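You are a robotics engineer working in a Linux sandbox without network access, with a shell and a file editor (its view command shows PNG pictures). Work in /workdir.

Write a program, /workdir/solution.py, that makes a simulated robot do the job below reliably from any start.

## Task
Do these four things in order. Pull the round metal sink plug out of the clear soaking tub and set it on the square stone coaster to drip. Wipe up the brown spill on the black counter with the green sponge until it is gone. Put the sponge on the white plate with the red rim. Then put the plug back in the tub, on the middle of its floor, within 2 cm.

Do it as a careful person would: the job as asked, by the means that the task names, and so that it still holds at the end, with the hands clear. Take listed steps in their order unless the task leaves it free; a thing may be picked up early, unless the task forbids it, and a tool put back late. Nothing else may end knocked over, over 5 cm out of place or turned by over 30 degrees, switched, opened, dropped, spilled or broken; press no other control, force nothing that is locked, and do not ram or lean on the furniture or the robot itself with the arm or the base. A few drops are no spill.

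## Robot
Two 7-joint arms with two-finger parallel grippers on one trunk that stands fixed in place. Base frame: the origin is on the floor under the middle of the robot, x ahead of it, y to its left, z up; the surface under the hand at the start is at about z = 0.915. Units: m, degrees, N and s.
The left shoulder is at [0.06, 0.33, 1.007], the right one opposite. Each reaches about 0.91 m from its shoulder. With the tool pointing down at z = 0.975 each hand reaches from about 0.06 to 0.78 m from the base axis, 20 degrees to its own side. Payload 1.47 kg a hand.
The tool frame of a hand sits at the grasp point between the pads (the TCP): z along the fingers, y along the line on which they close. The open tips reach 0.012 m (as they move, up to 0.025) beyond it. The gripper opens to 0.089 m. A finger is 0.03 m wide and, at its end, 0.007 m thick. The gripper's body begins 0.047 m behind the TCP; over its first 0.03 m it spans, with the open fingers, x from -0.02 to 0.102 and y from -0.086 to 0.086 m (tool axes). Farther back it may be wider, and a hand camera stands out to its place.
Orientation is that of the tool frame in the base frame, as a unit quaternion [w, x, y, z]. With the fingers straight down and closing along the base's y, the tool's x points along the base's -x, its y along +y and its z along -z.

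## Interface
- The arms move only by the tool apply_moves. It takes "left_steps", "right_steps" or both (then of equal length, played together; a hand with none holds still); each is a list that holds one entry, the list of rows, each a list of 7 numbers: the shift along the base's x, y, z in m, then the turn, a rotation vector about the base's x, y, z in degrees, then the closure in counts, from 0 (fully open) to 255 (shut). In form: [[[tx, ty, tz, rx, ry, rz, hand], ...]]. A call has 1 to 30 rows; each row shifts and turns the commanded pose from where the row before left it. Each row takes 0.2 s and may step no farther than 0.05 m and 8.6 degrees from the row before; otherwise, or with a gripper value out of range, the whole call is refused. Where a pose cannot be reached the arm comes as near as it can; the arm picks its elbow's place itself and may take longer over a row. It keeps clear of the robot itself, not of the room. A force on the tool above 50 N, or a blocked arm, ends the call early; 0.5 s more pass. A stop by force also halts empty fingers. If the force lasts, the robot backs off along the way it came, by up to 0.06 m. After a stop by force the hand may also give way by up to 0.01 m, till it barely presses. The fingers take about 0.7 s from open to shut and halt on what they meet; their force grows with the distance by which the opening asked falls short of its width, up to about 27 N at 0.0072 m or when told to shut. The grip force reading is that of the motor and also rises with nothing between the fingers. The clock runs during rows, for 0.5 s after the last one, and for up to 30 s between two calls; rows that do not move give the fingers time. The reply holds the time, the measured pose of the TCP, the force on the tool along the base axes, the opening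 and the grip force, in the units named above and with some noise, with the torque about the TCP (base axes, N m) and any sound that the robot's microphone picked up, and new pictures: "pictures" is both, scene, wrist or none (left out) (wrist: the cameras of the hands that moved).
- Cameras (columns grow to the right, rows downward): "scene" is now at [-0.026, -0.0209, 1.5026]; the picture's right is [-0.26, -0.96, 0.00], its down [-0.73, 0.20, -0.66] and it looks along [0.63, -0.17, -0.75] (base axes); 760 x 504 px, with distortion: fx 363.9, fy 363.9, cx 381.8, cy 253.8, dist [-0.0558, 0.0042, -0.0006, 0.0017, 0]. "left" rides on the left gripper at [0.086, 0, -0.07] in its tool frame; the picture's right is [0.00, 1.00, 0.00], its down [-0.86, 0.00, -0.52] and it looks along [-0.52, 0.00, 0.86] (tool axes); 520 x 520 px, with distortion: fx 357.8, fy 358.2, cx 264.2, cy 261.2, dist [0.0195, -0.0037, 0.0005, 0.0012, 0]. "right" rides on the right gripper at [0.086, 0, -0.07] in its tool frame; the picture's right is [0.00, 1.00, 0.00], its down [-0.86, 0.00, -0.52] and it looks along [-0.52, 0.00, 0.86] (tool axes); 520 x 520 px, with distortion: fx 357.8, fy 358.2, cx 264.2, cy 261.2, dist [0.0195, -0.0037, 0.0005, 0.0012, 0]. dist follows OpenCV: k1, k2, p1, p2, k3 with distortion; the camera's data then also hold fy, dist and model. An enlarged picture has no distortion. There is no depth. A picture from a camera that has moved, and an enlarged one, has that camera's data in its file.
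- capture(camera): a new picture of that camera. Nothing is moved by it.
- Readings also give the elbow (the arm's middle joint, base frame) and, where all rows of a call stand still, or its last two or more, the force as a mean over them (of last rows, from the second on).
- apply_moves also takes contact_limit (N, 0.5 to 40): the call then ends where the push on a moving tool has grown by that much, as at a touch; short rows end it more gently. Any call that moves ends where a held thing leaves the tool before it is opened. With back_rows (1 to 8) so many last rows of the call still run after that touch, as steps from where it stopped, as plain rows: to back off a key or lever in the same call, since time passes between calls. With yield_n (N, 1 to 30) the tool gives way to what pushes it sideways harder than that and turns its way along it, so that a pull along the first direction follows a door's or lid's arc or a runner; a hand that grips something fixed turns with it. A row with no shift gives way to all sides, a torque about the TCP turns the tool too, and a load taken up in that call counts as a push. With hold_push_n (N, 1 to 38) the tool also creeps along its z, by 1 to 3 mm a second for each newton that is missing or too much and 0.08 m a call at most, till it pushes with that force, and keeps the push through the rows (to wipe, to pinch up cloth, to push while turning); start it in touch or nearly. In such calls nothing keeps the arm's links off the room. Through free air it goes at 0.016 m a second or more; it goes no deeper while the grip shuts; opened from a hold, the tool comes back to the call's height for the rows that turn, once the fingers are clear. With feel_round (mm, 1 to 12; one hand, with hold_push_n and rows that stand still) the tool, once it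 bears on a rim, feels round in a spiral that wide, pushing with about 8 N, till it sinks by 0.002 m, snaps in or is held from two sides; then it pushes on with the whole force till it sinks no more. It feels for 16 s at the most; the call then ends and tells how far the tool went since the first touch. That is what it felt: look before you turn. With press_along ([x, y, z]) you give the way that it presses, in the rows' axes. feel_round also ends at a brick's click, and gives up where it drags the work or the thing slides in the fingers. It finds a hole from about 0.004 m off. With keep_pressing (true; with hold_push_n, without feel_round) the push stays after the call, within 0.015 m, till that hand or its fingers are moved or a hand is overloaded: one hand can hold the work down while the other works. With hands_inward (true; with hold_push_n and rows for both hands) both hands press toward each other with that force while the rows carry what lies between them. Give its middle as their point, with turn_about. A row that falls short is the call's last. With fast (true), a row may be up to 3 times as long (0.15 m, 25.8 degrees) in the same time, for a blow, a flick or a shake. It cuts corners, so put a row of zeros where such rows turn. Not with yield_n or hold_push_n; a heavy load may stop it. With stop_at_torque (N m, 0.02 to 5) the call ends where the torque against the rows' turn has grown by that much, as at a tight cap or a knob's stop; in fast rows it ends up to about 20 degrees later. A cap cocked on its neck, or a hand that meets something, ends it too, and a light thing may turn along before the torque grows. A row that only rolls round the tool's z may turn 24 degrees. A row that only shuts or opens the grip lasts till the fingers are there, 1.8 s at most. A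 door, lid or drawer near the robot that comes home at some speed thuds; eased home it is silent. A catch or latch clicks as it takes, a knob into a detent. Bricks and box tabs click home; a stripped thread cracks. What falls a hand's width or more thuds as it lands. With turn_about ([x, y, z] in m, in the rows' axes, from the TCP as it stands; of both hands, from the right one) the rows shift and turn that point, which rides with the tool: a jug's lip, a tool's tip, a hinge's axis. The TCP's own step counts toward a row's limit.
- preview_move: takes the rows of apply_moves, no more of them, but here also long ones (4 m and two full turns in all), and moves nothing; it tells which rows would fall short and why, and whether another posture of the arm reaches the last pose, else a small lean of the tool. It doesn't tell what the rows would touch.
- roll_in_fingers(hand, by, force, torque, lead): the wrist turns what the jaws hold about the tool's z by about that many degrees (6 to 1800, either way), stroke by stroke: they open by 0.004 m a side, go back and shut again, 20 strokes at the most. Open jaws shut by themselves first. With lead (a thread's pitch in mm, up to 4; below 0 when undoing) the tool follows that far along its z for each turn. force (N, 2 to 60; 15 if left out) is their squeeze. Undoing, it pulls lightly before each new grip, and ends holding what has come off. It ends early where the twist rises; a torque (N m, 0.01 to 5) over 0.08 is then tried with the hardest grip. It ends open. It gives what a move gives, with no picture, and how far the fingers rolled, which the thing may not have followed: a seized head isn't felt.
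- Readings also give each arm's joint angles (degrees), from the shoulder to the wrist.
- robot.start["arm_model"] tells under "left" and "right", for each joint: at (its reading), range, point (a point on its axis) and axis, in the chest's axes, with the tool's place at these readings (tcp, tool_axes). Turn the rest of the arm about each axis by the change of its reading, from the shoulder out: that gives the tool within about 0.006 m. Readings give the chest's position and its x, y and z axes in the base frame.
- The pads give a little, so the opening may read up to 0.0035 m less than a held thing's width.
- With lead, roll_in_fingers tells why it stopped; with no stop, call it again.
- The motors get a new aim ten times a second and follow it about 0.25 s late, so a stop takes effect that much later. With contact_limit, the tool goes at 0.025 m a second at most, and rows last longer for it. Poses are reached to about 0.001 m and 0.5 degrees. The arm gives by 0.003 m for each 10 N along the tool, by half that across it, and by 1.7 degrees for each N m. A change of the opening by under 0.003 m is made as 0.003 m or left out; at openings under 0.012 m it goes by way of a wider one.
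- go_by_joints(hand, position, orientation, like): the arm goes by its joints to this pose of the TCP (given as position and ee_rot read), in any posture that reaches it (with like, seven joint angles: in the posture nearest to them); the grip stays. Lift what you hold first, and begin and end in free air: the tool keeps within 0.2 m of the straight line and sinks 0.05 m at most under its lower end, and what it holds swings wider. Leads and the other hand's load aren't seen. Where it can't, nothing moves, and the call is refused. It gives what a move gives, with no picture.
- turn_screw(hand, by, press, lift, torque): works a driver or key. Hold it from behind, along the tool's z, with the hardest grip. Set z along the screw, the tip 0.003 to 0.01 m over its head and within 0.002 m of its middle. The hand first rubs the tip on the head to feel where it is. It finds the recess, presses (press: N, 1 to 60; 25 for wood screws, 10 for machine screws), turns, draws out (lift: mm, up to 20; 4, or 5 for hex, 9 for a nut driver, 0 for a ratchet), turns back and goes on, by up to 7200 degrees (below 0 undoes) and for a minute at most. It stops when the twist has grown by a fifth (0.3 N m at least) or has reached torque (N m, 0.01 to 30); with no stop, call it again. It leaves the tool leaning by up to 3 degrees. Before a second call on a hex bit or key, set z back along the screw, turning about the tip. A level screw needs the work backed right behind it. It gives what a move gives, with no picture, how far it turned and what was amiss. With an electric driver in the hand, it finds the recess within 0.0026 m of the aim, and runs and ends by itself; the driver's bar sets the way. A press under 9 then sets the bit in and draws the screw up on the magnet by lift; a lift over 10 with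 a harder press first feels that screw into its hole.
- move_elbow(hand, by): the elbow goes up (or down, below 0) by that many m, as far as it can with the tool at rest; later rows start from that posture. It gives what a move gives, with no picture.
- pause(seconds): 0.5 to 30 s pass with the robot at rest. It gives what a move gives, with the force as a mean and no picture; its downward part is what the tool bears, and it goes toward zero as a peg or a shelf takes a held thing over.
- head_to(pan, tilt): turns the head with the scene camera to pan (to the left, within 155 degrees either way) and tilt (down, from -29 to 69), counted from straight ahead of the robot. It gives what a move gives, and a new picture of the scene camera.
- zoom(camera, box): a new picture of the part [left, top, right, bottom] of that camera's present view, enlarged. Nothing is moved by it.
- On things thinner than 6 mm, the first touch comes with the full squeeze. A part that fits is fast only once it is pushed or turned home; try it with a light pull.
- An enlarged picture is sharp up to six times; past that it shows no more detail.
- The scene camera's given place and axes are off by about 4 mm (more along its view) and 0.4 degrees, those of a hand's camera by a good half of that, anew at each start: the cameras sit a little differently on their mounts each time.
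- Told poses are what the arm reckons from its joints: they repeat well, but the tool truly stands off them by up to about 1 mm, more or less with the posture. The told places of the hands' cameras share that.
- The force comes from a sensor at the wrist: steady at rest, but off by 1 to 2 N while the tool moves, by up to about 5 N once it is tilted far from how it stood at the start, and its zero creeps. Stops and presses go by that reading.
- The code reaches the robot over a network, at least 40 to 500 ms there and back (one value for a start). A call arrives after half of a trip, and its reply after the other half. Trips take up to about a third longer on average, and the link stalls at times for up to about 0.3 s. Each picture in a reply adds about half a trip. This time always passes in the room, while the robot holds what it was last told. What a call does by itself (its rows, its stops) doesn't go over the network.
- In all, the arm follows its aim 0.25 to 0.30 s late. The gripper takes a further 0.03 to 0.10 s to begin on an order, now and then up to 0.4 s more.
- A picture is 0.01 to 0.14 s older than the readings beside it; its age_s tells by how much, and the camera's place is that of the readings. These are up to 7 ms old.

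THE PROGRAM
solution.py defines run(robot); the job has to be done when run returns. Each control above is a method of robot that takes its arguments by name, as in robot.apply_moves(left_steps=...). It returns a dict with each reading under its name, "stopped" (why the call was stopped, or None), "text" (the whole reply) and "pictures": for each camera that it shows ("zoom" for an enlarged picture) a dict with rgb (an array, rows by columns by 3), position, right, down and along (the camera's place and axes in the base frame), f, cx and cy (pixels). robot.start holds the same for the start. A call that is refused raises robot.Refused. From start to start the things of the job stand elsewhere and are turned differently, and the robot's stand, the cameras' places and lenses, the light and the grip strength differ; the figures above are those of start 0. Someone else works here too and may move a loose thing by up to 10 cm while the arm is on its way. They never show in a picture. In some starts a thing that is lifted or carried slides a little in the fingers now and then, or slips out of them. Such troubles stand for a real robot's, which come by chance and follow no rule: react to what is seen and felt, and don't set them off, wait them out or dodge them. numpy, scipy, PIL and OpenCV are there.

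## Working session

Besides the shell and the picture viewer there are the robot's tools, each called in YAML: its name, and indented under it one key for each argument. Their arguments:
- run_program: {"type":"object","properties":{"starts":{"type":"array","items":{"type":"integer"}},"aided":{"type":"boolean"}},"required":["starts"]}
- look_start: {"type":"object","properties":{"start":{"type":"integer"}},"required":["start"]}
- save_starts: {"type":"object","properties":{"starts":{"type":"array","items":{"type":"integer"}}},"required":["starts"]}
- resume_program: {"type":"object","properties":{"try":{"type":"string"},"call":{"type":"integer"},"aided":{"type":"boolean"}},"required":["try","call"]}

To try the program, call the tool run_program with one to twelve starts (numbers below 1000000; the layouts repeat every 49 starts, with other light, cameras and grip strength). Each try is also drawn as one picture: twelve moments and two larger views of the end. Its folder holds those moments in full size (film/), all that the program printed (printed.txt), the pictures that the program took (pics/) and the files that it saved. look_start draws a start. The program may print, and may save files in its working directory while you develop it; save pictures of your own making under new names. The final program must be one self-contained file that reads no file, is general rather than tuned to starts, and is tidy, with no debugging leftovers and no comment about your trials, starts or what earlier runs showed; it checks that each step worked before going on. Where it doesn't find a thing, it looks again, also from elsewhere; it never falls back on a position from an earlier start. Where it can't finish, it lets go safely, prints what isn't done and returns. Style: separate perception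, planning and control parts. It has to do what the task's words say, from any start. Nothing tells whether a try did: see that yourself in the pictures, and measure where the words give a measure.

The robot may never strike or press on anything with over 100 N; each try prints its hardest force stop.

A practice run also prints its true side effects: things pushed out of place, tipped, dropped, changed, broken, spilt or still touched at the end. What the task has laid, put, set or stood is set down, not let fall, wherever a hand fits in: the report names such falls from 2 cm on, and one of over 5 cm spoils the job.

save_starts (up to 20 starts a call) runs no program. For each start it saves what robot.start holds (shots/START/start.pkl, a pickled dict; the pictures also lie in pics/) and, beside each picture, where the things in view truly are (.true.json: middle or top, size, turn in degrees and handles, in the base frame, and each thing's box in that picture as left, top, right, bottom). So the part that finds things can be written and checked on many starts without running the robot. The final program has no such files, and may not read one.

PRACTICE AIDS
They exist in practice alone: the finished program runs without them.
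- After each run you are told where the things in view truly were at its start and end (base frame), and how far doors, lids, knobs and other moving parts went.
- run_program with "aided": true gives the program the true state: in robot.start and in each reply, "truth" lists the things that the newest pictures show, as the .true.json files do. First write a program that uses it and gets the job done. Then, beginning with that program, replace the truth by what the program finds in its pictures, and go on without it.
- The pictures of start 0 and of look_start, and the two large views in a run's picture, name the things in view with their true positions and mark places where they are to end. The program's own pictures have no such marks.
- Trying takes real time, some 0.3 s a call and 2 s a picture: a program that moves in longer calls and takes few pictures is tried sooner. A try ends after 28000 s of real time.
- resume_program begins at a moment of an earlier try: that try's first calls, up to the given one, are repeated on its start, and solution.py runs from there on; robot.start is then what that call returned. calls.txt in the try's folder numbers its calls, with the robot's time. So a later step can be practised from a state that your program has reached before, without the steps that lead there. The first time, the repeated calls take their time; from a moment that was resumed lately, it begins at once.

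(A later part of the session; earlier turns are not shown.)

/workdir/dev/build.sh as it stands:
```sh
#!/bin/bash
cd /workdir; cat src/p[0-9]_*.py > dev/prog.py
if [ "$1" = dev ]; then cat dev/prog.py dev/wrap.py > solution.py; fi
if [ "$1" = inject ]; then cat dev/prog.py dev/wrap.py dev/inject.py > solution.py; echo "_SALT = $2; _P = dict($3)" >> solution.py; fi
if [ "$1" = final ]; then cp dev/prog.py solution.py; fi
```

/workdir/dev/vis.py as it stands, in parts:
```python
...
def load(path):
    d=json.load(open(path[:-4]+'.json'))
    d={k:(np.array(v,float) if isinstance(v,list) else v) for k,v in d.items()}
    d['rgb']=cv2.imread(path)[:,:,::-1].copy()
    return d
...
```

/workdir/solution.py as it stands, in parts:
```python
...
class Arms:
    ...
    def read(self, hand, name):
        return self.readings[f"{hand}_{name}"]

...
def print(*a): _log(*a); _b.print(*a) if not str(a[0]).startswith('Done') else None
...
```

```bash
cd /workdir; sed -n 1,330p src/p3_ctrl.py
```

```text
# ======================================================================================
# Control
# ======================================================================================

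TRAVEL_Z = 1.05                 # an empty hand passes over everything at this height
PARKED = {"left": Pose(np.array([0.20, 0.58, 1.23]), 0.0), "right": Pose(np.array([0.20, -0.60, 1.23]), 0.0)}
PLUG_OPENING, SPONGE_GRIP = 0.040, 0.040
WIPE_FORCE = 6.0
ATTEMPTS, WIPE_ROUNDS = 15, 6


class Setback(Exception):
    """Something went wrong that a fresh look and another attempt may put right."""


class Lost(Setback):
    """A thing is not where it was thought to be."""

    def __init__(self, name):
        super().__init__(f"the {name} is not where it was last seen")
        self.name = name


class Stuck(Exception):
    """The job cannot go on."""


class Arms:
    """Turns poses into rows, and keeps the newest readings."""

    def __init__(self, robot):
        self.robot = robot
        self.readings = robot.start
        self.closure = {"left": 0, "right": 0}

    def read(self, hand, name):
        return self.readings[f"{hand}_{name}"]

    def pose(self, hand):
        position = np.array(self.read(hand, "position"))
        w, x, y, z = self.read(hand, "ee_rot")
        axes = Rotation.from_quat([x, y, z, w]).as_matrix()
        along = axes[:, 2]
        lean = unit(bearing(along)) * np.degrees(np.arctan2(np.hypot(*along[:2]), -along[2]))
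        side = Pose(position, 0.0, lean).axes.T @ axes[:, 0]
        twist = self.read(hand, "joint angles")[6] * SIDE[hand]
        return Pose(position, nearest_turn(-bearing(side), outward(hand, position) + twist), lean)

    def rows(self, hand, poses, step, least=1):
        rows, last = [], self.pose(hand)
        for goal in poses:
            turn = abs(goal.facing - last.facing) + np.linalg.norm(goal.lean - last.lean)
            count = int(np.ceil(max(np.linalg.norm(goal.position - last.position) / step, turn / 8.0, least)))
            stages = [last.toward(goal, k / count) for k in range(count + 1)]
            for a, b in zip(stages, stages[1:]):
                spin = Rotation.from_matrix(b.axes @ a.axes.T).as_rotvec(degrees=True)
                rows.append([*(b.position - a.position).tolist(), *spin.tolist(), self.closure[hand]])
            last = goal
        return rows

    def play(self, rows, **options):
        """Runs the rows of one or both hands; returns why they were stopped, or None."""
        for first in range(0, max(map(len, rows.values())), 30):
            steps = {f"{hand}_steps": [rows[hand][first:first + 30]] for hand in rows}
            self.readings = self.robot.apply_moves(**steps, **options)
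            if self.readings["stopped"]:
                break
        return self.readings["stopped"]

    def move(self, hand, poses, step=0.04):
        """A move through free air."""
        stopped = self.play({hand: self.rows(hand, poses, step)})
        if stopped or np.linalg.norm(self.pose(hand).position - poses[-1].position) > 0.012:
            raise Setback(f"the {hand} hand did not arrive: {stopped or 'out of reach'}")

    def feel(self, hand, pose, force):
        """A slow move that ends at a touch; returns how far it fell short of the pose."""
        self.play({hand: self.rows(hand, [pose], 0.003)}, contact_limit=force)
        return float(np.linalg.norm(self.pose(hand).position - pose.position))

    def rub(self, hand, poses, force):
        """Follows the poses' x and y while pressing down; returns why it was stopped, or None."""
        rows = [[row[0], row[1], 0, 0, 0, 0, row[6]] for row in self.rows(hand, poses, 0.05)]
        return self.play({hand: rows}, hold_push_n=force)

    def aim_fingers(self, hand, opening):
        self.closure[hand] = int(round(255 * np.clip(1 - opening / FULL_OPENING, 0, 1)))

    def grip(self, hand, opening):
        self.aim_fingers(hand, opening)
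        self.play({hand: [[0, 0, 0, 0, 0, 0, self.closure[hand]]] * 2})

    def travel(self, hand, goal):
        """Takes an empty hand to the goal, over the top of everything."""
        here = self.pose(hand)
        way = [goal]
        if distance(here.position, goal.position) > 0.04 or abs(here.facing - goal.facing) > 20:
            ends = [end.backed(max(0.0, TRAVEL_Z - end.position[2]) / -end.axes[2, 2]) for end in (here, goal)]
            way = ends + way
        self.move(hand, [leaned_to_reach(hand, pose) for pose in way])

    def is_parked(self, hand):
        return np.linalg.norm(self.pose(hand).position - PARKED[hand].position) < 0.02

    def park(self, hand):
        if not self.is_parked(hand):
            here = self.pose(hand)
            lifted = leaned_to_reach(hand, here.backed(max(0.0, 1.12 - here.position[2])))
            self.move(hand, [lifted, PARKED[hand]])

    def park_both(self):
        """Swings both hands apart at once, from the poses that they start in."""
        count = max(len(self.rows(hand, [PARKED[hand]], 0.04)) for hand in PARKED)
        self.play({hand: self.rows(hand, [PARKED[hand]], 0.04, count) for hand in PARKED})


class Cameras:
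    """Takes views, with the robot's own parts and its load marked as blockers."""

    def __init__(self, robot, arms):
        self.robot, self.arms = robot, arms
        self.pictures = dict(robot.start["pictures"])
        self.gains = {camera: white_balance(View(picture, self.blockers(camera, None)))
                      for camera, picture in self.pictures.items()}
        self.head_errors = []
        self.depth_errors = {hand: [] for hand in SIDE}
        self.mounts = {}
        for hand in SIDE:
            pose, picture = arms.pose(hand), self.pictures[hand]
            self.mounts[hand] = {key: np.asarray(picture[key]) @ pose.axes for key in ("right", "down", "along")}
            self.mounts[hand]["position"] = pose.to_tool(picture["position"])

    def turn_head(self, pan, tilt):
        self.pictures["scene"] = self.robot.head_to(pan=pan, tilt=tilt)["pictures"]["scene"]
        return self.view("scene", self.pictures["scene"], None)

    def blockers(self, camera, load):
        found = []
        for hand in SIDE:
            pose = self.arms.pose(hand)
            found += [pose.to_base(finger) for finger in finger_points(self.arms.read(hand, "gripper_width"))]
            if load and load.hand == hand:
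                found.append(pose.to_base(load.foot + 1.15 * (load.hull - load.foot)))
            if camera == "scene":
                joints = [SHOULDER[hand], np.array(self.arms.read(hand, "elbow")),
                          pose.backed(WRIST_BACK).position, pose.backed(0.08).position]
                ball = 0.085 * np.vstack([np.eye(3), -np.eye(3)])
                found += [np.vstack([a + ball, b + ball]) for a, b in zip(joints, joints[1:])]
        return found

    def compare(self, by_head, by_hand):
        """Learns the head camera's error from a place that a hand's camera has seen from close by."""
        if distance(by_head, by_hand) < 0.028:
            self.head_errors.append([*(by_hand - by_head), 0.0])

    def gauge(self, hand, view, thing):
        """Learns the error of a hand's camera along its view from the size of a thing."""
        self.depth_errors[hand].append(depth_error(view, thing))

    def view(self, camera, picture, load):
        if camera == "scene":
            offset = np.median(self.head_errors or [0.0], axis=0)
        else:
            offset = np.median(self.depth_errors[camera] or [0.0]) * np.asarray(picture["along"])
        balanced = {**picture, "rgb": np.minimum(picture["rgb"] * self.gains[camera], 255)}
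        return View(balanced, self.blockers(camera, load), offset)

    def whole(self, camera, load=None):
        return self.view(camera, self.robot.capture(camera=camera)["pictures"][camera], load)

    def close_up(self, camera, xy, half, load=None):
        """An enlarged view of the counter round xy."""
        lens = dict(self.pictures[camera])
        if camera in self.mounts:
            pose = self.arms.pose(camera)
            lens.update({key: pose.axes @ axis for key, axis in self.mounts[camera].items()})
            lens["position"] += pose.position
        ring = [np.asarray(xy) + half * unit(angle) for angle in range(0, 360, 30)]
        pixels = project(lens, prism(ring, COUNTER_Z, COUNTER_Z + 0.04), distort=False)
        size = np.array(lens["rgb"].shape[1::-1])
        pixels = np.clip(pixels[np.isfinite(pixels).all(axis=1)], 0, size)
        if len(pixels) == 0 or np.ptp(pixels, axis=0).min() < 20:
            return self.whole(camera, load)
        frame = [int(edge) for edge in (*pixels.min(axis=0), *pixels.max(axis=0))]
        return self.view(camera, self.robot.zoom(camera=camera, box=frame)["pictures"]["zoom"], load)


def vantage(hand, xy, height):
    """A pose from which the hand's camera looks straight down on xy, where there is least glare."""
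    facing = outward(hand, xy)
    return Pose(np.array([*(xy - 0.04 * unit(facing)), COUNTER_Z + height]), facing, 24.0 * unit(facing))


class Job:
    def __init__(self, robot):
        self.robot = robot
        self.arms = Arms(robot)
        self.cameras = Cameras(robot, self.arms)
        self.things = {}
        self.surveyed = {}
        self.load = None
        self.terrain = None
        self.spill = None

    # ---- Finding things ----

    def others(self, *names):
        return [thing for name, thing in self.things.items() if name not in names]

    def spot(self, view, name, near=None, within=0.13):
        """Looks for a thing in a view, at the height of what it stands on."""
        movable = name in ("plug", "sponge")
        foot = support_z(self.others(name), near) if movable and near is not None else COUNTER_Z
        thing = find(view, name, near, within, foot)
        if thing and movable and support_z(self.others(name), thing.xy) != foot:
            thing = find(view, name, thing.xy, 0.015, support_z(self.others(name), thing.xy))
        return thing

    def base_of(self, name):
        """The tub, coaster or plate that the plug or the sponge lies well inside, or None."""
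        under = [t.name for t in self.others("plug", "sponge") if t.gap(self.things[name].xy) < -0.02]
        return under[0] if under else None

    def note(self, thing):
        """Takes in a thing's new place; what lies on it has gone along."""
        for name in {"plug", "sponge"} & set(self.things):
            if self.base_of(name) == thing.name:
                shift = thing.xy - self.things[thing.name].xy
                self.things[name] = replace(self.things[name], xy=self.things[name].xy + shift)
        self.things[thing.name] = thing

    def update(self, hand, view, name):
        """Takes a thing's place from a hand's view, if that shows it."""
        thing = self.spot(view, name, self.things[name].xy)
        if thing:
            self.note(thing)
            self.cameras.gauge(hand, view, thing)
            if name in self.surveyed:
                self.cameras.compare(self.surveyed.pop(name), thing.xy)
        return thing

    def look(self, hand, name, base=None):
        """Finds a thing and its base with the hand's camera; returns how far it is from its last place."""
        last = self.things[name]
        half = max(MODELS[name].radius, 0.085)
        missing = [base, name] if base else [name]
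        for take in (lambda: self.cameras.close_up(hand, last.xy, half, self.load),
                     lambda: self.cameras.whole(hand, self.load)):
            view = take()
            while missing and self.update(hand, view, missing[0]):
                missing.pop(0)
            if not missing:
                return distance(self.things[name].xy, last.xy)
        raise Lost(missing[0])

    def review(self):
        """Notes, from the head, which of the larger things have been moved."""
        view = self.cameras.whole("scene", self.load)
        for name in ("tub", "coaster", "plate", "sponge"):
            thing = find_moved(view, self.things[name]) if name in self.things else None
            if thing:
                self.note(thing)

    def clear_view(self):
        """Takes the hands out of the head's view of the counter; a load stays low over it."""
        for hand in SIDE:
            if self.load and self.load.hand == hand:
                x, y = self.spill.mean(axis=0)
                self.carry(np.array([x - 0.03, SIDE[hand] * (abs(y) + 0.19)]), self.arms.pose(hand).facing)
            else:
                self.arms.park(hand)

    def search_views(self, near=None):
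        """Views of the counter: from above a thing's last place, from the head, then from the free hands."""
        if near is not None and not self.load:
            hand = min(SIDE, key=lambda hand: strain(hand, [near], TRAVEL_Z))
            self.use(hand)
            self.arms.travel(hand, vantage(hand, np.clip(near, (0.30, -0.40), (0.70, 0.40)), 0.22))
            yield self.cameras.whole(hand)
        self.clear_view()
        yield self.cameras.whole("scene", self.load)
        for hand, side in SIDE.items():
            if not (self.load and self.load.hand == hand):
                for x, y in ((0.56, 0.10), (0.38, 0.10), (0.40, 0.32), (0.62, 0.30)):
                    self.arms.travel(hand, vantage(hand, np.array([x, side * y]), 0.26))
                    yield self.cameras.whole(hand, self.load)
                self.arms.park(hand)

    def search(self, name):
        """Looks over the whole counter for a thing."""
        self.things[name].doubt = 0.10
        for view in self.search_views(self.things[name].xy):
            thing = self.spot(view, name)
            if thing:
                self.note(thing)
                return
        if not self.load:
            raise Stuck(f"the {name} is nowhere to be seen")
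        self.set_aside({self.load.hand})
        self.search(name)

    def survey(self):
        self.arms.park_both()
        overview = self.cameras.turn_head(0.0, 52.0)
        for name in ("plate", "coaster", "sponge", "tub"):
            self.things[name] = thing = match(overview, name, COUNTER_Z, WORK_LOW, WORK_HIGH)
            if thing.score >= MODELS[name].least.elsewhere:
                self.surveyed[name] = thing.xy
            else:
                self.search(name)
        tub = self.things["tub"]
        closer = self.cameras.close_up("scene", tub.xy, 0.13)
        self.things["plug"] = self.spot(closer, "plug", tub.xy, 0.05) or replace(tub, name="plug", score=0.0)
        self.spill = self.search_spill(overview)
        self.terrain = map_terrain(overview, self.others(), self.spill)

    def search_spill(self, overview):
        """Looks from straight above at each brown patch within reach, till one proves to be a puddle."""
        chart, tried = Chart(WORK_LOW, WORK_HIGH, 0.003), []
        for view in chain([overview], self.search_views()):
            for patch in find_patches(view, chart, self.others()):
                effort, hand = min((strain(hand, [patch.middle], COUNTER_Z + 0.03), hand) for hand in SIDE)
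                if effort > 0 or any(distance(patch.middle, xy) < 0.02 for xy in tried):
                    continue
                tried.append(patch.middle)
                self.use(hand)
                self.arms.travel(hand, vantage(hand, patch.middle, 0.18))
                below = find_patches(self.cameras.whole(hand), Chart.around(patch.middle, 0.15, 0.002), self.others())
                for puddle in filter(Patch.is_puddle, below):
                    if view is overview:
```

```bash
cd /workdir; sed -n 330,620p src/p3_ctrl.py
```

```text
                    if view is overview:
                        self.cameras.compare(patch.middle, puddle.middle)
                    return puddle.points
                self.arms.park(hand)
        raise Stuck("the spill is nowhere to be seen")

    # ---- Taking, carrying and setting down ----

    def use(self, hand):
        self.arms.park("right" if hand == "left" else "left")

    def close_in(self, hand, name, grasp_for):
        """Brings the open hand near a thing in two stages, looking again at each; returns the grasp."""
        self.use(hand)
        for _ in range(4):
            self.arms.travel(hand, grasp_for(self.things[name]).backed(0.11))
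            if self.look(hand, name, self.base_of(name)) > 0.025:
                continue
            self.arms.travel(hand, grasp_for(self.things[name]).backed(0.05))
            if self.look(hand, name) < 0.012:
                grasp = grasp_for(self.things[name])
                self.arms.move(hand, [leaned_to_reach(hand, grasp.backed(0.05))], 0.02)
                return grasp
        raise Lost(name)

    def holding(self):
        hand = self.load.hand
        opening = self.arms.read(hand, "gripper_width")
        if self.load.name == "plug":
            return 0.012 < opening < 0.030
        return self.arms.read(hand, "finger_force") > 2.5

    def unload(self):
        """Notes the load as lying under the hand."""
        load, self.load = self.load, None
        pose = self.arms.pose(load.hand)
        xy = load.place(pose)[0]
        self.things[load.name] = Thing(load.name, xy, pose.facing, support_z(self.others(), xy))
        return load

    def check_load(self):
        if self.load and not self.holding():
            raise Setback(f"the {self.unload().name} is not in the fingers")

    def take(self, hand, name, grasp, opening):
        short = self.arms.feel(hand, grasp, 4.0)
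        if short > 0.012:
            raise Setback(f"the fingers met something above the {name}")
        if self.arms.readings["stopped"]:
            self.arms.move(hand, [self.arms.pose(hand).backed(0.002)])
        moved = find_moved(self.cameras.whole(hand), self.things[name]) if name == "sponge" else None
        if moved and moved.score > 0.7:
            self.note(moved)
            raise Setback("the sponge does not lie between the fingers")
        self.arms.grip(hand, opening)
        self.load = Load.taken(hand, self.things.pop(name), self.arms.pose(hand))
        self.check_load()

    def take_plug(self, goal):
        z = COUNTER_Z + 0.042
        hand = min(SIDE, key=lambda hand: strain(hand, [self.things["plug"].xy, goal], z))
        self.arms.aim_fingers(hand, PLUG_OPENING)

        def grasp_for(plug):
            return plug_grasp(hand, plug, max(lean_needed(hand, xy, z + 0.01) for xy in (plug.xy, goal)))

        self.take(hand, "plug", self.close_in(hand, "plug", grasp_for), 0.0)

    def take_sponge(self, goal, slack):
        """Takes the sponge with plumb fingers, in a hand that gets to the goal with at most `slack` of lean.

        Where no hand can do both, the sponge is first set down at a place between.
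        """
        z = COUNTER_Z + 0.034
        for _ in range(3):
            xy = self.things["sponge"].xy
            able = [hand for hand in SIDE if lean_needed(hand, goal, z + 0.01) <= slack]
            carrier = min(able or SIDE, key=lambda hand: strain(hand, [xy, goal], z))
            hand = carrier if lean_needed(carrier, xy, z) < 4 else min(SIDE, key=lambda h: strain(h, [xy], z))
            self.arms.aim_fingers(hand, FULL_OPENING)
            grasp = self.close_in(hand, "sponge", lambda sponge: sponge_grasp(hand, sponge))
            self.take(hand, "sponge", grasp, SPONGE_GRIP)
            if hand == carrier and np.linalg.norm(grasp.lean) < 4.5:
                return
            self.set_aside({hand, carrier})
        raise Setback("the sponge could not be brought within easy reach")

    def set_aside(self, hands):
        pose = self.arms.pose(self.load.hand)
        spot = free_spot(self.terrain, self.others(), self.spill, self.load.place(pose)[0], hands)
        if spot is None:
            raise Stuck("there is no free place on the counter")
        turn = outward(self.load.hand, spot) - outward(self.load.hand, pose.position)
        self.carry(spot, pose.facing + turn)
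        self.set_down(spot, COUNTER_Z)

    def carry(self, goal, facing):
        """Takes the load over the goal, as low as is safe."""
        load = self.load
        here = self.arms.pose(load.hand)
        start, lowest = load.place(here)
        route = plan_route(self.terrain, self.others(), load.radius, start, goal)
        route = np.vstack([route[:-1:4], route[-1:]])
        facings = np.linspace(here.facing, facing, len(route))
        poses = [load.pose_at(point[:2], point[2], turn) for point, turn in zip(route, facings)]
        try:
            if route[0, 2] > lowest + 0.003:
                self.arms.move(load.hand, poses[:1], 0.015)
                self.check_load()
            self.arms.move(load.hand, poses[1:], 0.025)
        finally:
            self.check_load()

    def set_down(self, xy, z):
        """Lowers the load till it rests at height z, lets go and backs off."""
        load, hand = self.load, self.load.hand
        facing = self.arms.pose(hand).facing
        self.arms.feel(hand, load.pose_at(xy, z - 0.012, facing), 3.0)
        self.check_load()
        pose = self.arms.pose(hand)
        if load.place(pose)[1] > z + 0.025:
            raise Setback(f"the {load.name} met something on its way down")
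        self.release()

    def release(self):
        load = self.unload()
        self.arms.grip(load.hand, PLUG_OPENING if load.name == "plug" else FULL_OPENING)
        self.arms.move(load.hand, [leaned_to_reach(load.hand, self.arms.pose(load.hand).backed(0.11))], 0.02)

    def deliver(self, base, tolerance):
        """Sets the load on the middle of the coaster, plate or tub, and sees that it is there."""
        name, hand = self.load.name, self.load.hand
        self.review()
        for _ in range(4):
            goal = self.things[base].xy
            self.carry(goal, outward(hand, goal))
            if self.look(hand, base) < 0.02:
                break
        else:
            raise Lost(base)
        goal = self.things[base].xy
        self.carry(goal, self.arms.pose(hand).facing)
        self.set_down(goal, support_z(self.others(), goal))
        self.look(hand, name, base)
        off = distance(self.things[name].xy, self.things[base].xy)
        if off > tolerance:
            raise Setback(f"the {name} lies {100 * off:.1f} cm from the middle of the {base}")

    def persist(self, attempt):
        """Repeats an attempt till it goes through, searching for whatever gets lost."""
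        missing = None
        for _ in range(ATTEMPTS):
            try:
                if missing:
                    self.search(missing)
                    missing = None
                return attempt()
            except Lost as lost:
                print(f"Looking again: {lost}.")
                missing = lost.name
            except Setback as setback:
                print(f"Trying again: {setback}.")
        raise Stuck("too many attempts failed")

    # ---- The four steps ----

    def put_plug(self, base, tolerance):
        def attempt():
            if not self.load:
                self.take_plug(self.things[base].xy)
            self.deliver(base, tolerance)

        self.persist(attempt)

    def put_sponge(self):
        def attempt():
            goal = self.things["plate"].xy
            if self.load and lean_needed(self.load.hand, goal, COUNTER_Z + 0.044) > 21:
                self.set_aside(set(SIDE))
            if not self.load:
                self.take_sponge(goal, 21)
            self.deliver("plate", 0.03)

        self.persist(attempt)

    def wipe_spill(self):
        mess = Mess(self.spill)

        def attempt():
            if not self.load:
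                self.take_sponge(mess.middle, 0.0)
            while True:
                self.clear_view()
                self.review()
                mess.inspect(self.cameras.close_up("scene", mess.middle, 0.16, self.load), self.others())
                if mess.gone() or mess.rounds == WIPE_ROUNDS:
                    return
                self.wipe_once(mess)

        self.persist(attempt)
        if mess.area(mess.puddles) > 2e-4:
            raise Stuck("some of the spill does not come off")

    def wipe_once(self, mess):
        load, hand, chart = self.load, self.load.hand, mess.chart
        ground = self.terrain.chart.index(chart.xy)
        beyond = np.linalg.norm(chart.xy - SHOULDER[hand][:2], axis=-1) > PLUMB_MOST + SPONGE_SIZE[1] / 2
        low = beyond | (self.terrain.inside[ground] < 0.005)
        tall = self.terrain.clutter[ground]
        for thing in self.others():
            if MODELS[thing.name].height > 0.04:
                tall = tall | (thing.gap(chart.xy) < max(0.008, mess.room_beside(thing)))
            else:
                low = low | (thing.gap(chart.xy) < mess.room_beside(thing))
        mess.dirt[chart.gap_to(low | tall) < 0.006] = 0.0
        ahead = outward(hand, mess.middle)
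        facing = self.arms.pose(hand).facing
        facings = sorted(ahead + np.arange(-90, 90, 10), key=lambda turn: abs(turn - facing))
        wipe = plan_wipe(chart, mess.dirt, low, tall, facings)
        if wipe is None:
            raise Stuck("there is no room to wipe")
        self.carry(wipe.path[0], wipe.facing)
        self.arms.feel(hand, load.pose_at(wipe.path[0], COUNTER_Z - 0.01, wipe.facing), 3.0)
        self.check_load()
        if load.place(self.arms.pose(hand))[1] > COUNTER_Z + 0.010:
            self.release()
            raise Setback("the sponge has sagged in the fingers")
        poses = [load.pose_at(xy, COUNTER_Z, wipe.facing) for xy in resampled(wipe.path, 0.02)[1:]]
        stopped = self.arms.rub(hand, poses, WIPE_FORCE)
        self.check_load()
        if stopped:
            raise Setback(f"the wiping was stopped: {stopped}")
        mess.wiped(wipe)

    def check_result(self):
        """A last look with the hands away; what has been moved since is put right."""
        self.clear_view()
        self.review()
        if distance(self.things["sponge"].xy, self.things["plate"].xy) > 0.04:
            self.put_sponge()
            self.clear_view()
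        view = self.cameras.close_up("scene", self.things["tub"].xy, 0.13)
        tub, plug = (self.spot(view, name, self.things[name].xy, 0.05) for name in ("tub", "plug"))
        if tub and plug and distance(plug.xy, tub.xy) > 0.017:
            self.things["plug"] = plug
            self.put_plug("tub", 0.010)

    # ---- The whole ----

    def let_go(self):
        """Sets down what is held, as gently as can be, and takes the hands away."""
        try:
            if self.load:
                self.set_aside({self.load.hand})
        except (Setback, Stuck, self.robot.Refused):
            if self.load:
                pose = self.arms.pose(self.load.hand)
                self.arms.feel(self.load.hand, pose.raised(COUNTER_Z + 0.02 - pose.position[2]), 3.0)
                self.release()
        for hand in SIDE:
            self.arms.park(hand)

    def work(self):
        steps = [("finding the things", lambda: self.persist(self.survey)),
                 ("setting the plug on the coaster", lambda: self.put_plug("coaster", 0.014)),
                 ("wiping up the spill", self.wipe_spill),
                 ("putting the sponge on the plate", self.put_sponge),
                 ("putting the plug back in the tub", lambda: self.put_plug("tub", 0.010)),
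                 ("checking the result", self.check_result)]
        for number, (title, step) in enumerate(steps):
            try:
                step()
                print(f"Done: {title}.")
            except (Setback, Stuck, self.robot.Refused) as trouble:
                print(f"Not done: {', '.join(title for title, _ in steps[number:])} ({trouble}).")
                break
        try:
            self.let_go()
        except (Setback, self.robot.Refused) as trouble:
            print(f"The hands could not be parked: {trouble}.")


def run(robot):
    Job(robot).work()
```

```bash
cd /workdir; dev/build.sh final; cd dev; python lint.py; cd ..; python -c "import ast,sys; ast.parse(open('solution.py').read()); print('ok')"; grep -n -i -E "open\(|pickle|truth|start [0-9]|trial|debug|TODO|import " solution.py; awk 'length>120' solution.py | wc -l; cp solution.py dev/final_v1.py; ls; cat dev/rep.py
```

```text
undefined {}
unused ['run']
odd attrs []
long [] 1381 lines
ok
7:from collections import namedtuple
8:from dataclasses import dataclass, field, replace
9:from itertools import chain
11:import cv2
12:import numpy as np
13:from scipy import ndimage, sparse
14:from scipy.sparse.csgraph import dijkstra
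15:from scipy.spatial.transform import Rotation
371:        trial = View(view.picture, view.blockers, depth * np.asarray(view.picture["along"]))
372:        return best_match(trial, thing.name, thing.foot, thing.xy - 0.008, thing.xy + 0.008, 0.0012, [thing.yaw]).score
0
dev
pics
runs
shots
solution.py
src
src_bak1
src_bak2
start0
"""Short report on a batch of runs: python3 dev/rep.py 009"""
import sys,glob,re,os
for d in sorted(glob.glob('/workdir/runs/%s_*'%sys.argv[1]),key=lambda d:int(d.split('start')[-1])):
    f=d+'/log.txt'
    if not os.path.exists(f): print(d,'no log'); continue
    L=open(f).read().split('\n'); low={}
    for l in L:
        m=re.search(r'FIND v(\d+) (\w+) near (.*?) foot.*score (\S+)',l)
        if m and m[3]!='None': low[m[2]]=min(low.get(m[2],(9,0)),(float(m[4]),int(m[1])))
    print('==',os.path.basename(d),'rounds',sum('WIPE' in l for l in L),' '.join('%s %.2f(v%d)'%(k[:3],*v) for k,v in low.items()))
    for l in L:
        e=re.search(r'err \[(-?\d+), (-?\d+)\] *$',l)
        if 'pecan in' in l or 'orange h' in l: continue
        if re.search(r'MISS|WEAK|HEAD|TRUTH|NOTE|STOP|again|Not done|TILT [1-9]\d|INJECT|REVIEW|could not',l) or (e and max(abs(int(e[1])),abs(int(e[2])))>22): print('  ',l.strip()[:int(sys.argv[2]) if len(sys.argv)>2 else 170])
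```

run_program:
  starts: [30,31,32,33,34,35,36,37,38,39]

```text
start 30: the program ran to its end; ended at 223 s after 79 calls; force stops 0; side effects: none; picture: runs/015_start30/film.png
truly, at the start (base frame, m): plug middle [0.603, 0.02, 0.932], turned -90.0 degrees; travertine coaster middle [0.466, 0.077, 0.919], turned 158.0 degrees; green sponge middle [0.73, 0.23, 0.93]; side plate middle [0.329, -0.25, 0.925], turned 147.0 degrees; soak tub top [0.603, 0.02, 0.919], turned -90.0 degrees; soaking tub middle [0.603, 0.02, 0.945], turned -90.0 degrees; nut dish middle [0.643, -0.21, 0.938], turned -90.0 degrees; pecan in its shell middle [0.595, -0.385, 0.931], turned -90.0 degrees; pecan in its shell middle [0.595, -0.417, 0.931], turned -83.0 degrees
truly, at the end (base frame, m): plug middle [0.605, 0.021, 0.932], turned -99.0 degrees; travertine coaster middle [0.466, 0.077, 0.919], turned 158.0 degrees; green sponge middle [0.333, -0.248, 0.936]; side plate middle [0.329, -0.25, 0.925], turned 147.0 degrees
truly, parts that move: citrus press lever turns from 0 (shut) to 92 (open) degrees: 0 at the start, 0 to 0 on the way, 0 at the end
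Done: finding the things.
Done: setting the plug on the coaster.
Done: wiping up the spill.
Done: putting the sponge on the plate.
Done: putting the plug back in the tub.
Done: checking the result.

start 31: the program ran to its end; ended at 239 s after 91 calls; force stops 0; side effects: none; picture: runs/015_start31/film.png
truly, at the start (base frame, m): plug middle [0.458, 0.07, 0.932], turned -90.0 degrees; travertine coaster middle [0.275, 0.122, 0.919], turned 159.0 degrees; green sponge middle [0.73, 0.28, 0.93]; side plate middle [0.331, -0.133, 0.925], turned 0.0 degrees; soak tub top [0.458, 0.07, 0.919], turned -90.0 degrees; soaking tub middle [0.458, 0.07, 0.945], turned -90.0 degrees; nut dish middle [0.498, -0.16, 0.938], turned -90.0 degrees; pecan in its shell middle [0.595, -0.335, 0.931], turned -90.0 degrees
truly, at the end (base frame, m): plug middle [0.455, 0.068, 0.932], turned -89.0 degrees; travertine coaster middle [0.275, 0.122, 0.919], turned 159.0 degrees; green sponge middle [0.33, -0.133, 0.936]; side plate middle [0.331, -0.133, 0.925], turned 0.0 degrees; soak tub top [0.458, 0.07, 0.919], turned -90.0 degrees
truly, parts that move: citrus press lever turns from 0 (shut) to 92 (open) degrees: 0 at the start, 0 to 0 on the way, 0 at the end
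Done: finding the things.
Done: setting the plug on the coaster.
Done: wiping up the spill.
Done: putting the sponge on the plate.
Done: putting the plug back in the tub.
Done: checking the result.

start 32: the program ran to its end; ended at 248 s after 82 calls; force stops 0; side effects: none; picture: runs/015_start32/film.png
truly, at the start (base frame, m): plug middle [0.447, 0.07, 0.932], turned -90.0 degrees; travertine coaster middle [0.276, 0.178, 0.919], turned 157.0 degrees; green sponge middle [0.73, 0.28, 0.93]; side plate middle [0.316, -0.302, 0.925], turned -91.0 degrees; soak tub top [0.447, 0.07, 0.919], turned -90.0 degrees; nut dish middle [0.487, -0.16, 0.938], turned -90.0 degrees; soaking tub middle [0.447, 0.07, 0.945], turned -90.0 degrees; pecan in its shell middle [0.595, -0.335, 0.931], turned -90.0 degrees; pecan in its shell middle [0.595, -0.367, 0.931], turned -83.0 degrees
truly, at the end (base frame, m): plug middle [0.446, 0.071, 0.932], turned -93.0 degrees; travertine coaster middle [0.276, 0.178, 0.919], turned 157.0 degrees; green sponge middle [0.314, -0.304, 0.936]; side plate middle [0.316, -0.302, 0.925], turned -91.0 degrees; soak tub top [0.447, 0.07, 0.919], turned -90.0 degrees
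truly, parts that move: citrus press lever turns from 0 (shut) to 92 (open) degrees: 0 at the start, 0 to 0 on the way, 0 at the end
Done: finding the things.
Done: setting the plug on the coaster.
Done: wiping up the spill.
Done: putting the sponge on the plate.
Done: putting the plug back in the tub.
Done: checking the result.

start 33: the program ran to its end; ended at 137 s after 65 calls; force stops 0; side effects: none; picture: runs/015_start33/film.png
truly, at the start (base frame, m): plug middle [0.731, 0.07, 0.932], turned -90.0 degrees; travertine coaster middle [0.465, 0.055, 0.919], turned -64.0 degrees; green sponge middle [0.88, 0.28, 0.93]; side plate middle [0.521, -0.204, 0.925], turned -57.0 degrees; soak tub top [0.731, 0.07, 0.919], turned -90.0 degrees
truly, at the end (base frame, m): plug middle [0.467, 0.055, 0.937], turned -104.0 degrees; travertine coaster middle [0.465, 0.055, 0.919], turned -64.0 degrees; green sponge middle [0.918, 0.279, 0.93]; side plate middle [0.521, -0.204, 0.925], turned -57.0 degrees; soak tub top [0.731, 0.07, 0.919], turned -90.0 degrees
Done: finding the things.
Done: setting the plug on the coaster.
Trying again: the sponge is not in the fingers.
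Trying again: the sponge is not in the fingers.
Trying again: the sponge is not in the fingers.
Trying again: the right hand did not arrive: out of reach.
Trying again: the right hand did not arrive: out of reach.
Trying again: the right hand did not arrive: out of reach.
Trying again: the right hand did not arrive: out of reach.
Trying again: the right hand did not arrive: out of reach.
Trying again: the right hand did not arrive: out of reach.
Trying again: the right hand did not arrive: out of reach.
Trying again: the right hand did not arrive: out of reach.
Trying again: the right hand did not arrive: out of reach.
Trying again: the right hand did not arrive: out of reach.
Trying again: the right hand did not arrive: out of reach.
Trying again: the right hand did not arrive: out of reach.
Not done: wiping up the spill, putting the sponge on the plate, putting the plug back in the tub, checking the result (too many attempts failed).

start 34: the program ran to its end; ended at 239 s after 92 calls; force stops 0; side effects: none; picture: runs/015_start34/film.png
truly, at the start (base frame, m): plug middle [0.658, 0.07, 0.932], turned -90.0 degrees; travertine coaster middle [0.243, 0.093, 0.919], turned 120.0 degrees; green sponge middle [0.68, 0.28, 0.93]; side plate middle [0.347, -0.165, 0.925], turned 123.0 degrees; soak tub top [0.658, 0.07, 0.919], turned -90.0 degrees; pecan in its shell middle [0.545, -0.527, 0.931], turned -94.0 degrees; pecan in its shell middle [0.545, -0.559, 0.931], turned -82.0 degrees; pecan in its shell middle [0.545, -0.495, 0.931], turned -94.0 degrees; pecan in its shell middle [0.545, -0.463, 0.931], turned -82.0 degrees; pecan in its shell middle [0.545, -0.431, 0.931], turned -92.0 degrees; pecan in its shell middle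 [0.545, -0.399, 0.931], turned -96.0 degrees; pecan in its shell middle [0.545, -0.367, 0.931], turned -83.0 degrees; wooden fruit tray middle [0.6, -0.45, 0.932], turned -90.0 degrees; orange half middle [0.635, -0.531, 0.939], turned -90.0 degrees; pecan in its shell middle [0.545, -0.335, 0.931], turned -90.0 degrees; orange half middle [0.635, -0.443, 0.939], turned -90.0 degrees
truly, at the end (base frame, m): plug middle [0.661, 0.073, 0.932], turned -95.0 degrees; travertine coaster middle [0.243, 0.093, 0.919], turned 120.0 degrees; green sponge middle [0.348, -0.162, 0.936]; side plate middle [0.347, -0.165, 0.925], turned 123.0 degrees; soak tub top [0.658, 0.07, 0.919], turned -90.0 degrees
truly, parts that move: citrus press lever turns from 0 (shut) to 92 (open) degrees: 0 at the start, 0 to 0 on the way, 0 at the end; pecan cracker lever turns from 0 (shut) to 92 (open) degrees: 0 at the start, 0 to 0 on the way, 0 at the end
Done: finding the things.
Done: setting the plug on the coaster.
Done: wiping up the spill.
Done: putting the sponge on the plate.
Done: putting the plug back in the tub.
Done: checking the result.

start 35: the program ran to its end; ended at 181 s after 77 calls; force stops 0; side effects: none; picture: runs/015_start35/film.png
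truly, at the start (base frame, m): plug middle [0.432, -0.03, 0.932], turned -90.0 degrees; travertine coaster middle [0.274, 0.088, 0.919], turned -147.0 degrees; green sponge middle [0.68, 0.18, 0.93]; side plate middle [0.266, -0.251, 0.925], turned -3.0 degrees; soak tub top [0.432, -0.03, 0.919], turned -90.0 degrees; soaking tub middle [0.432, -0.03, 0.945], turned -90.0 degrees; nut dish middle [0.472, -0.26, 0.938], turned -90.0 degrees; pecan in its shell middle [0.545, -0.435, 0.931], turned -90.0 degrees
truly, at the end (base frame, m): plug middle [0.43, -0.032, 0.932], turned -89.0 degrees; travertine coaster middle [0.274, 0.088, 0.919], turned -147.0 degrees; green sponge middle [0.263, -0.251, 0.936]; side plate middle [0.266, -0.251, 0.925], turned -3.0 degrees; soak tub top [0.432, -0.03, 0.919], turned -90.0 degrees
truly, parts that move: citrus press lever turns from 0 (shut) to 92 (open) degrees: 0 at the start, 0 to 0 on the way, 0 at the end
Done: finding the things.
Done: setting the plug on the coaster.
Done: wiping up the spill.
Done: putting the sponge on the plate.
Done: putting the plug back in the tub.
Done: checking the result.

start 36: the program ran to its end; ended at 202 s after 81 calls; force stops 0; side effects: none; picture: runs/015_start36/film.png
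truly, at the start (base frame, m): plug middle [0.711, -0.03, 0.932], turned -90.0 degrees; travertine coaster middle [0.531, 0.0, 0.919], turned -90.0 degrees; green sponge middle [0.73, 0.18, 0.93]; side plate middle [0.346, -0.091, 0.925], turned -99.0 degrees; soak tub top [0.711, -0.03, 0.919], turned -90.0 degrees
truly, at the end (base frame, m): plug middle [0.714, -0.026, 0.932], turned -89.0 degrees; travertine coaster middle [0.531, 0.0, 0.919], turned -90.0 degrees; green sponge middle [0.346, -0.088, 0.936]; side plate middle [0.346, -0.091, 0.925], turned -99.0 degrees; soak tub top [0.711, -0.03, 0.919], turned -90.0 degrees
truly, parts that move: citrus press lever turns from 0 (shut) to 92 (open) degrees: 0 at the start, 0 to 0 on the way, 0 at the end; pecan cracker lever turns from 0 (shut) to 92 (open) degrees: 0 at the start, 0 to 0 on the way, 0 at the end
Done: finding the things.
Done: setting the plug on the coaster.
Done: wiping up the spill.
Done: putting the sponge on the plate.
Done: putting the plug back in the tub.
Done: checking the result.

start 37: the program ran to its end; ended at 232 s after 95 calls; force stops 0; side effects: none; picture: runs/015_start37/film.png
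truly, at the start (base frame, m): plug middle [0.472, -0.03, 0.932], turned -90.0 degrees; travertine coaster middle [0.266, 0.005, 0.919], turned 24.0 degrees; green sponge middle [0.73, 0.18, 0.93]; side plate middle [0.319, -0.397, 0.925], turned 10.0 degrees; soak tub top [0.472, -0.03, 0.919], turned -90.0 degrees; soaking tub middle [0.472, -0.03, 0.945], turned -90.0 degrees; nut dish middle [0.512, -0.26, 0.938], turned -90.0 degrees; pecan in its shell middle [0.595, -0.435, 0.931], turned -90.0 degrees
truly, at the end (base frame, m): plug middle [0.469, -0.033, 0.932], turned -85.0 degrees; travertine coaster middle [0.266, 0.005, 0.919], turned 24.0 degrees; green sponge middle [0.318, -0.401, 0.936]; side plate middle [0.319, -0.397, 0.925], turned 10.0 degrees; soak tub top [0.472, -0.03, 0.919], turned -90.0 degrees
truly, parts that move: citrus press lever turns from 0 (shut) to 92 (open) degrees: 0 at the start, 0 to 0 on the way, 0 at the end
Done: finding the things.
Trying again: the fingers met something above the plug.
Done: setting the plug on the coaster.
Done: wiping up the spill.
Done: putting the sponge on the plate.
Done: putting the plug back in the tub.
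Done: checking the result.

start 38: the program ran to its end; ended at 246 s after 92 calls; force stops 0; side effects: none; picture: runs/015_start38/film.png
truly, at the start (base frame, m): plug middle [0.6, 0.003, 0.932], turned -90.0 degrees; travertine coaster middle [0.363, 0.065, 0.919], turned 163.0 degrees; green sponge middle [0.78, 0.28, 0.93]; side plate middle [0.394, -0.138, 0.925], turned -153.0 degrees; soak tub top [0.6, 0.003, 0.919], turned -90.0 degrees; soaking tub middle [0.6, 0.003, 0.945], turned -90.0 degrees; nut dish middle [0.64, -0.227, 0.938], turned -90.0 degrees
truly, at the end (base frame, m): plug middle [0.601, 0.001, 0.932], turned -92.0 degrees; travertine coaster middle [0.363, 0.065, 0.919], turned 163.0 degrees; green sponge middle [0.395, -0.138, 0.936]; side plate middle [0.394, -0.138, 0.925], turned -153.0 degrees; soak tub top [0.6, 0.003, 0.919], turned -90.0 degrees
truly, parts that move: citrus press lever turns from 0 (shut) to 92 (open) degrees: 0 at the start, 0 to 0 on the way, 0 at the end
Done: finding the things.
Done: setting the plug on the coaster.
Done: wiping up the spill.
Done: putting the sponge on the plate.
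Done: putting the plug back in the tub.
Done: checking the result.

start 39: the program ran to its end; ended at 239 s after 92 calls; force stops 0; side effects: none; picture: runs/015_start39/film.png
truly, at the start (base frame, m): plug middle [0.405, 0.02, 0.932], turned -90.0 degrees; travertine coaster middle [0.22, 0.072, 0.919], turned -126.0 degrees; green sponge middle [0.68, 0.23, 0.93]; side plate middle [0.266, -0.207, 0.925], turned 172.0 degrees; soak tub top [0.405, 0.02, 0.919], turned -90.0 degrees; soaking tub middle [0.405, 0.02, 0.945], turned -90.0 degrees; nut dish middle [0.445, -0.21, 0.938], turned -90.0 degrees; pecan in its shell middle [0.545, -0.385, 0.931], turned -90.0 degrees
truly, at the end (base frame, m): plug middle [0.404, 0.017, 0.932], turned -90.0 degrees; travertine coaster middle [0.22, 0.072, 0.919], turned -126.0 degrees; green sponge middle [0.264, -0.208, 0.936]; side plate middle [0.266, -0.207, 0.925], turned 172.0 degrees; soak tub top [0.405, 0.02, 0.919], turned -90.0 degrees
truly, parts that move: citrus press lever turns from 0 (shut) to 92 (open) degrees: 0 at the start, 0 to 0 on the way, 0 at the end
Done: finding the things.
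Done: setting the plug on the coaster.
Done: wiping up the spill.
Done: putting the sponge on the plate.
Done: putting the plug back in the tub.
Done: checking the result.
```

View /workdir/runs/015_start33/film.png

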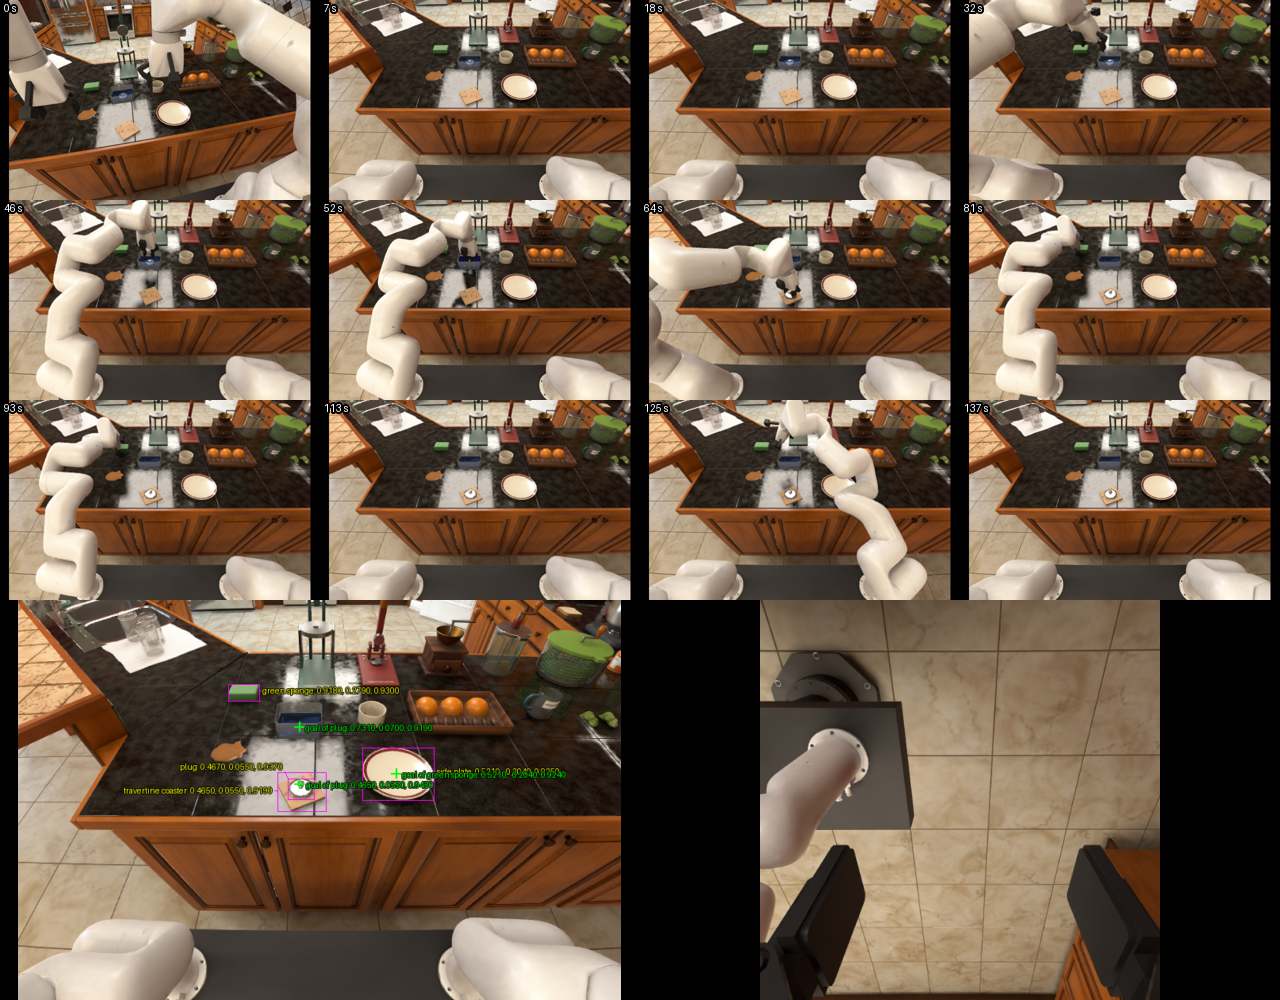

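```bash
cd /workdir/runs/015_start33; ls . pics film; cat calls.txt | cut -c1-260
```

```text
.:
calls.txt
film
film.png
pics
printed.txt
solution.py

film:
00_0s.png
01_7s.png
02_18s.png
03_32s.png
04_46s.png
05_52s.png
06_64s.png
07_81s.png
08_93s.png
09_113s.png
10_125s.png
11_137s.png

pics:
000_left.json
000_left.png
000_right.json
000_right.png
000_scene.json
000_scene.png
003_scene.json
003_scene.png
006_left.json
006_left.png
009_scene.json
009_scene.png
012_left.json
012_left.png
013_zoom.json
013_zoom.png
016_left.json
016_left.png
019_zoom.json
019_zoom.png
021_zoom.json
021_zoom.png
027_scene.json
027_scene.png
031_zoom.json
031_zoom.png
037_zoom.json
037_zoom.png
040_zoom.json
040_zoom.png
042_zoom.json
042_zoom.png
046_left.json
046_left.png
049_zoom.json
049_zoom.png
052_zoom.json
052_zoom.png
056_left.json
056_left.png
059_zoom.json
059_zoom.png
062_zoom.json
062_zoom.png
066_left.json
066_left.png
1 5.3 s apply_moves
2 6.6 s head_to
3 12.2 s apply_moves
4 12.3 s capture
5 17.9 s apply_moves
6 18.0 s capture
7 23.3 s apply_moves
8 23.4 s capture
9 32.0 s zoom
10 35.3 s apply_moves
11 35.4 s capture
12 39.2 s apply_moves
13 39.3 s zoom
14 44.0 s apply_moves
15 44.1 s zoom
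16 46.3 s apply_moves
17 50.3 s apply_moves
18 51.8 s apply_moves
19 51.8 s capture
20 54.8 s apply_moves
21 58.7 s apply_moves
22 58.8 s zoom
23 60.6 s apply_moves
24 63.3 s apply_moves
25 64.5 s apply_moves
26 66.3 s apply_moves
27 66.4 s zoom
28 73.3 s apply_moves
29 73.4 s zoom
30 75.2 s apply_moves
31 75.3 s zoom
32 77.0 s apply_moves
33 81.0 s apply_moves
34 81.1 s capture
35 83.0 s apply_moves
36 84.7 s apply_moves
37 84.8 s zoom
38 86.9 s apply_moves
39 87.0 s zoom
40 88.6 s apply_moves
41 92.6 s apply_moves
42 92.7 s capture
43 95.0 s apply_moves
44 96.7 s apply_moves
45 96.8 s zoom
46 99.0 s apply_moves
47 99.1 s zoom
48 100.7 s apply_moves
49 104.5 s apply_moves
50 104.7 s capture
51 106.7 s apply_moves
52 112.5 s apply_moves
53 118.8 s apply_moves
54 120.2 s apply_moves
55 121.4 s apply_moves
56 122.4 s apply_moves
57 124.2 s apply_moves
58 125.2 s apply_moves
59 126.3 s apply_moves
60 127.3 s apply_moves
61 128.3 s apply_moves
62 129.6 s apply_moves
63 130.6 s apply_moves
64 131.7 s apply_moves
65 137.3 s apply_moves
```

```bash
cd /workdir/runs/015_start33/pics; python - <<'E'
from PIL import Image
import json
names=['040_zoom','042_zoom','046_left','049_zoom','052_zoom','056_left','059_zoom','062_zoom','066_left']
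W=Image.new('RGB',(1500,1500))
for i,n in enumerate(names):
    im=Image.open(n+'.png').convert('RGB'); im.thumbnail((500,500)); W.paste(im,(500*(i%3),500*(i//3)))
    j=json.load(open(n+'.json')); print(n,{k:j[k] for k in ('position','along')})
W.save('/workdir/dev/m1.png')
E
cd /workdir; python - <<'E'
import glob,json,re
xs=[]
for f in sorted(glob.glob('shots/*/pics/000_scene.true.json')):
    j=json.load(open(f))
    s=f.split('/')[1]
    items=j if isinstance(j,list) else j.get('things',j)
    for t in items:
        if 'sponge' in t['name']: xs.append((int(s)%49,t.get('middle')))
print(sorted(set((a,tuple(b)) for a,b in xs)))
E
```

```text
040_zoom {'position': [0.7683, 0.3714, 1.1087], 'along': [0.4188, -0.5437, -0.7273]}
042_zoom {'position': [0.804, 0.3696, 1.0563], 'along': [0.4431, -0.5422, -0.714]}
046_left {'position': [0.8289, 0.3687, 1.0139], 'along': [0.446, -0.5453, -0.7098]}
049_zoom {'position': [0.7713, 0.3721, 1.105], 'along': [0.4489, -0.5455, -0.7077]}
052_zoom {'position': [0.8084, 0.3696, 1.0536], 'along': [0.4884, -0.5453, -0.6812]}
056_left {'position': [0.8367, 0.3689, 1.0106], 'along': [0.4888, -0.5512, -0.6762]}
059_zoom {'position': [0.7731, 0.3715, 1.1016], 'along': [0.4916, -0.5444, -0.6797]}
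062_zoom {'position': [0.8199, 0.3701, 1.0532], 'along': [0.4974, -0.5508, -0.6703]}
066_left {'position': [0.8489, 0.3697, 1.0117], 'along': [0.4884, -0.5462, -0.6806]}Traceback (most recent call last):
  File "<stdin>", line 9, in <module>
  File "<stdin>", line 9, in <genexpr>
TypeError: 'NoneType' object is not iterable
```

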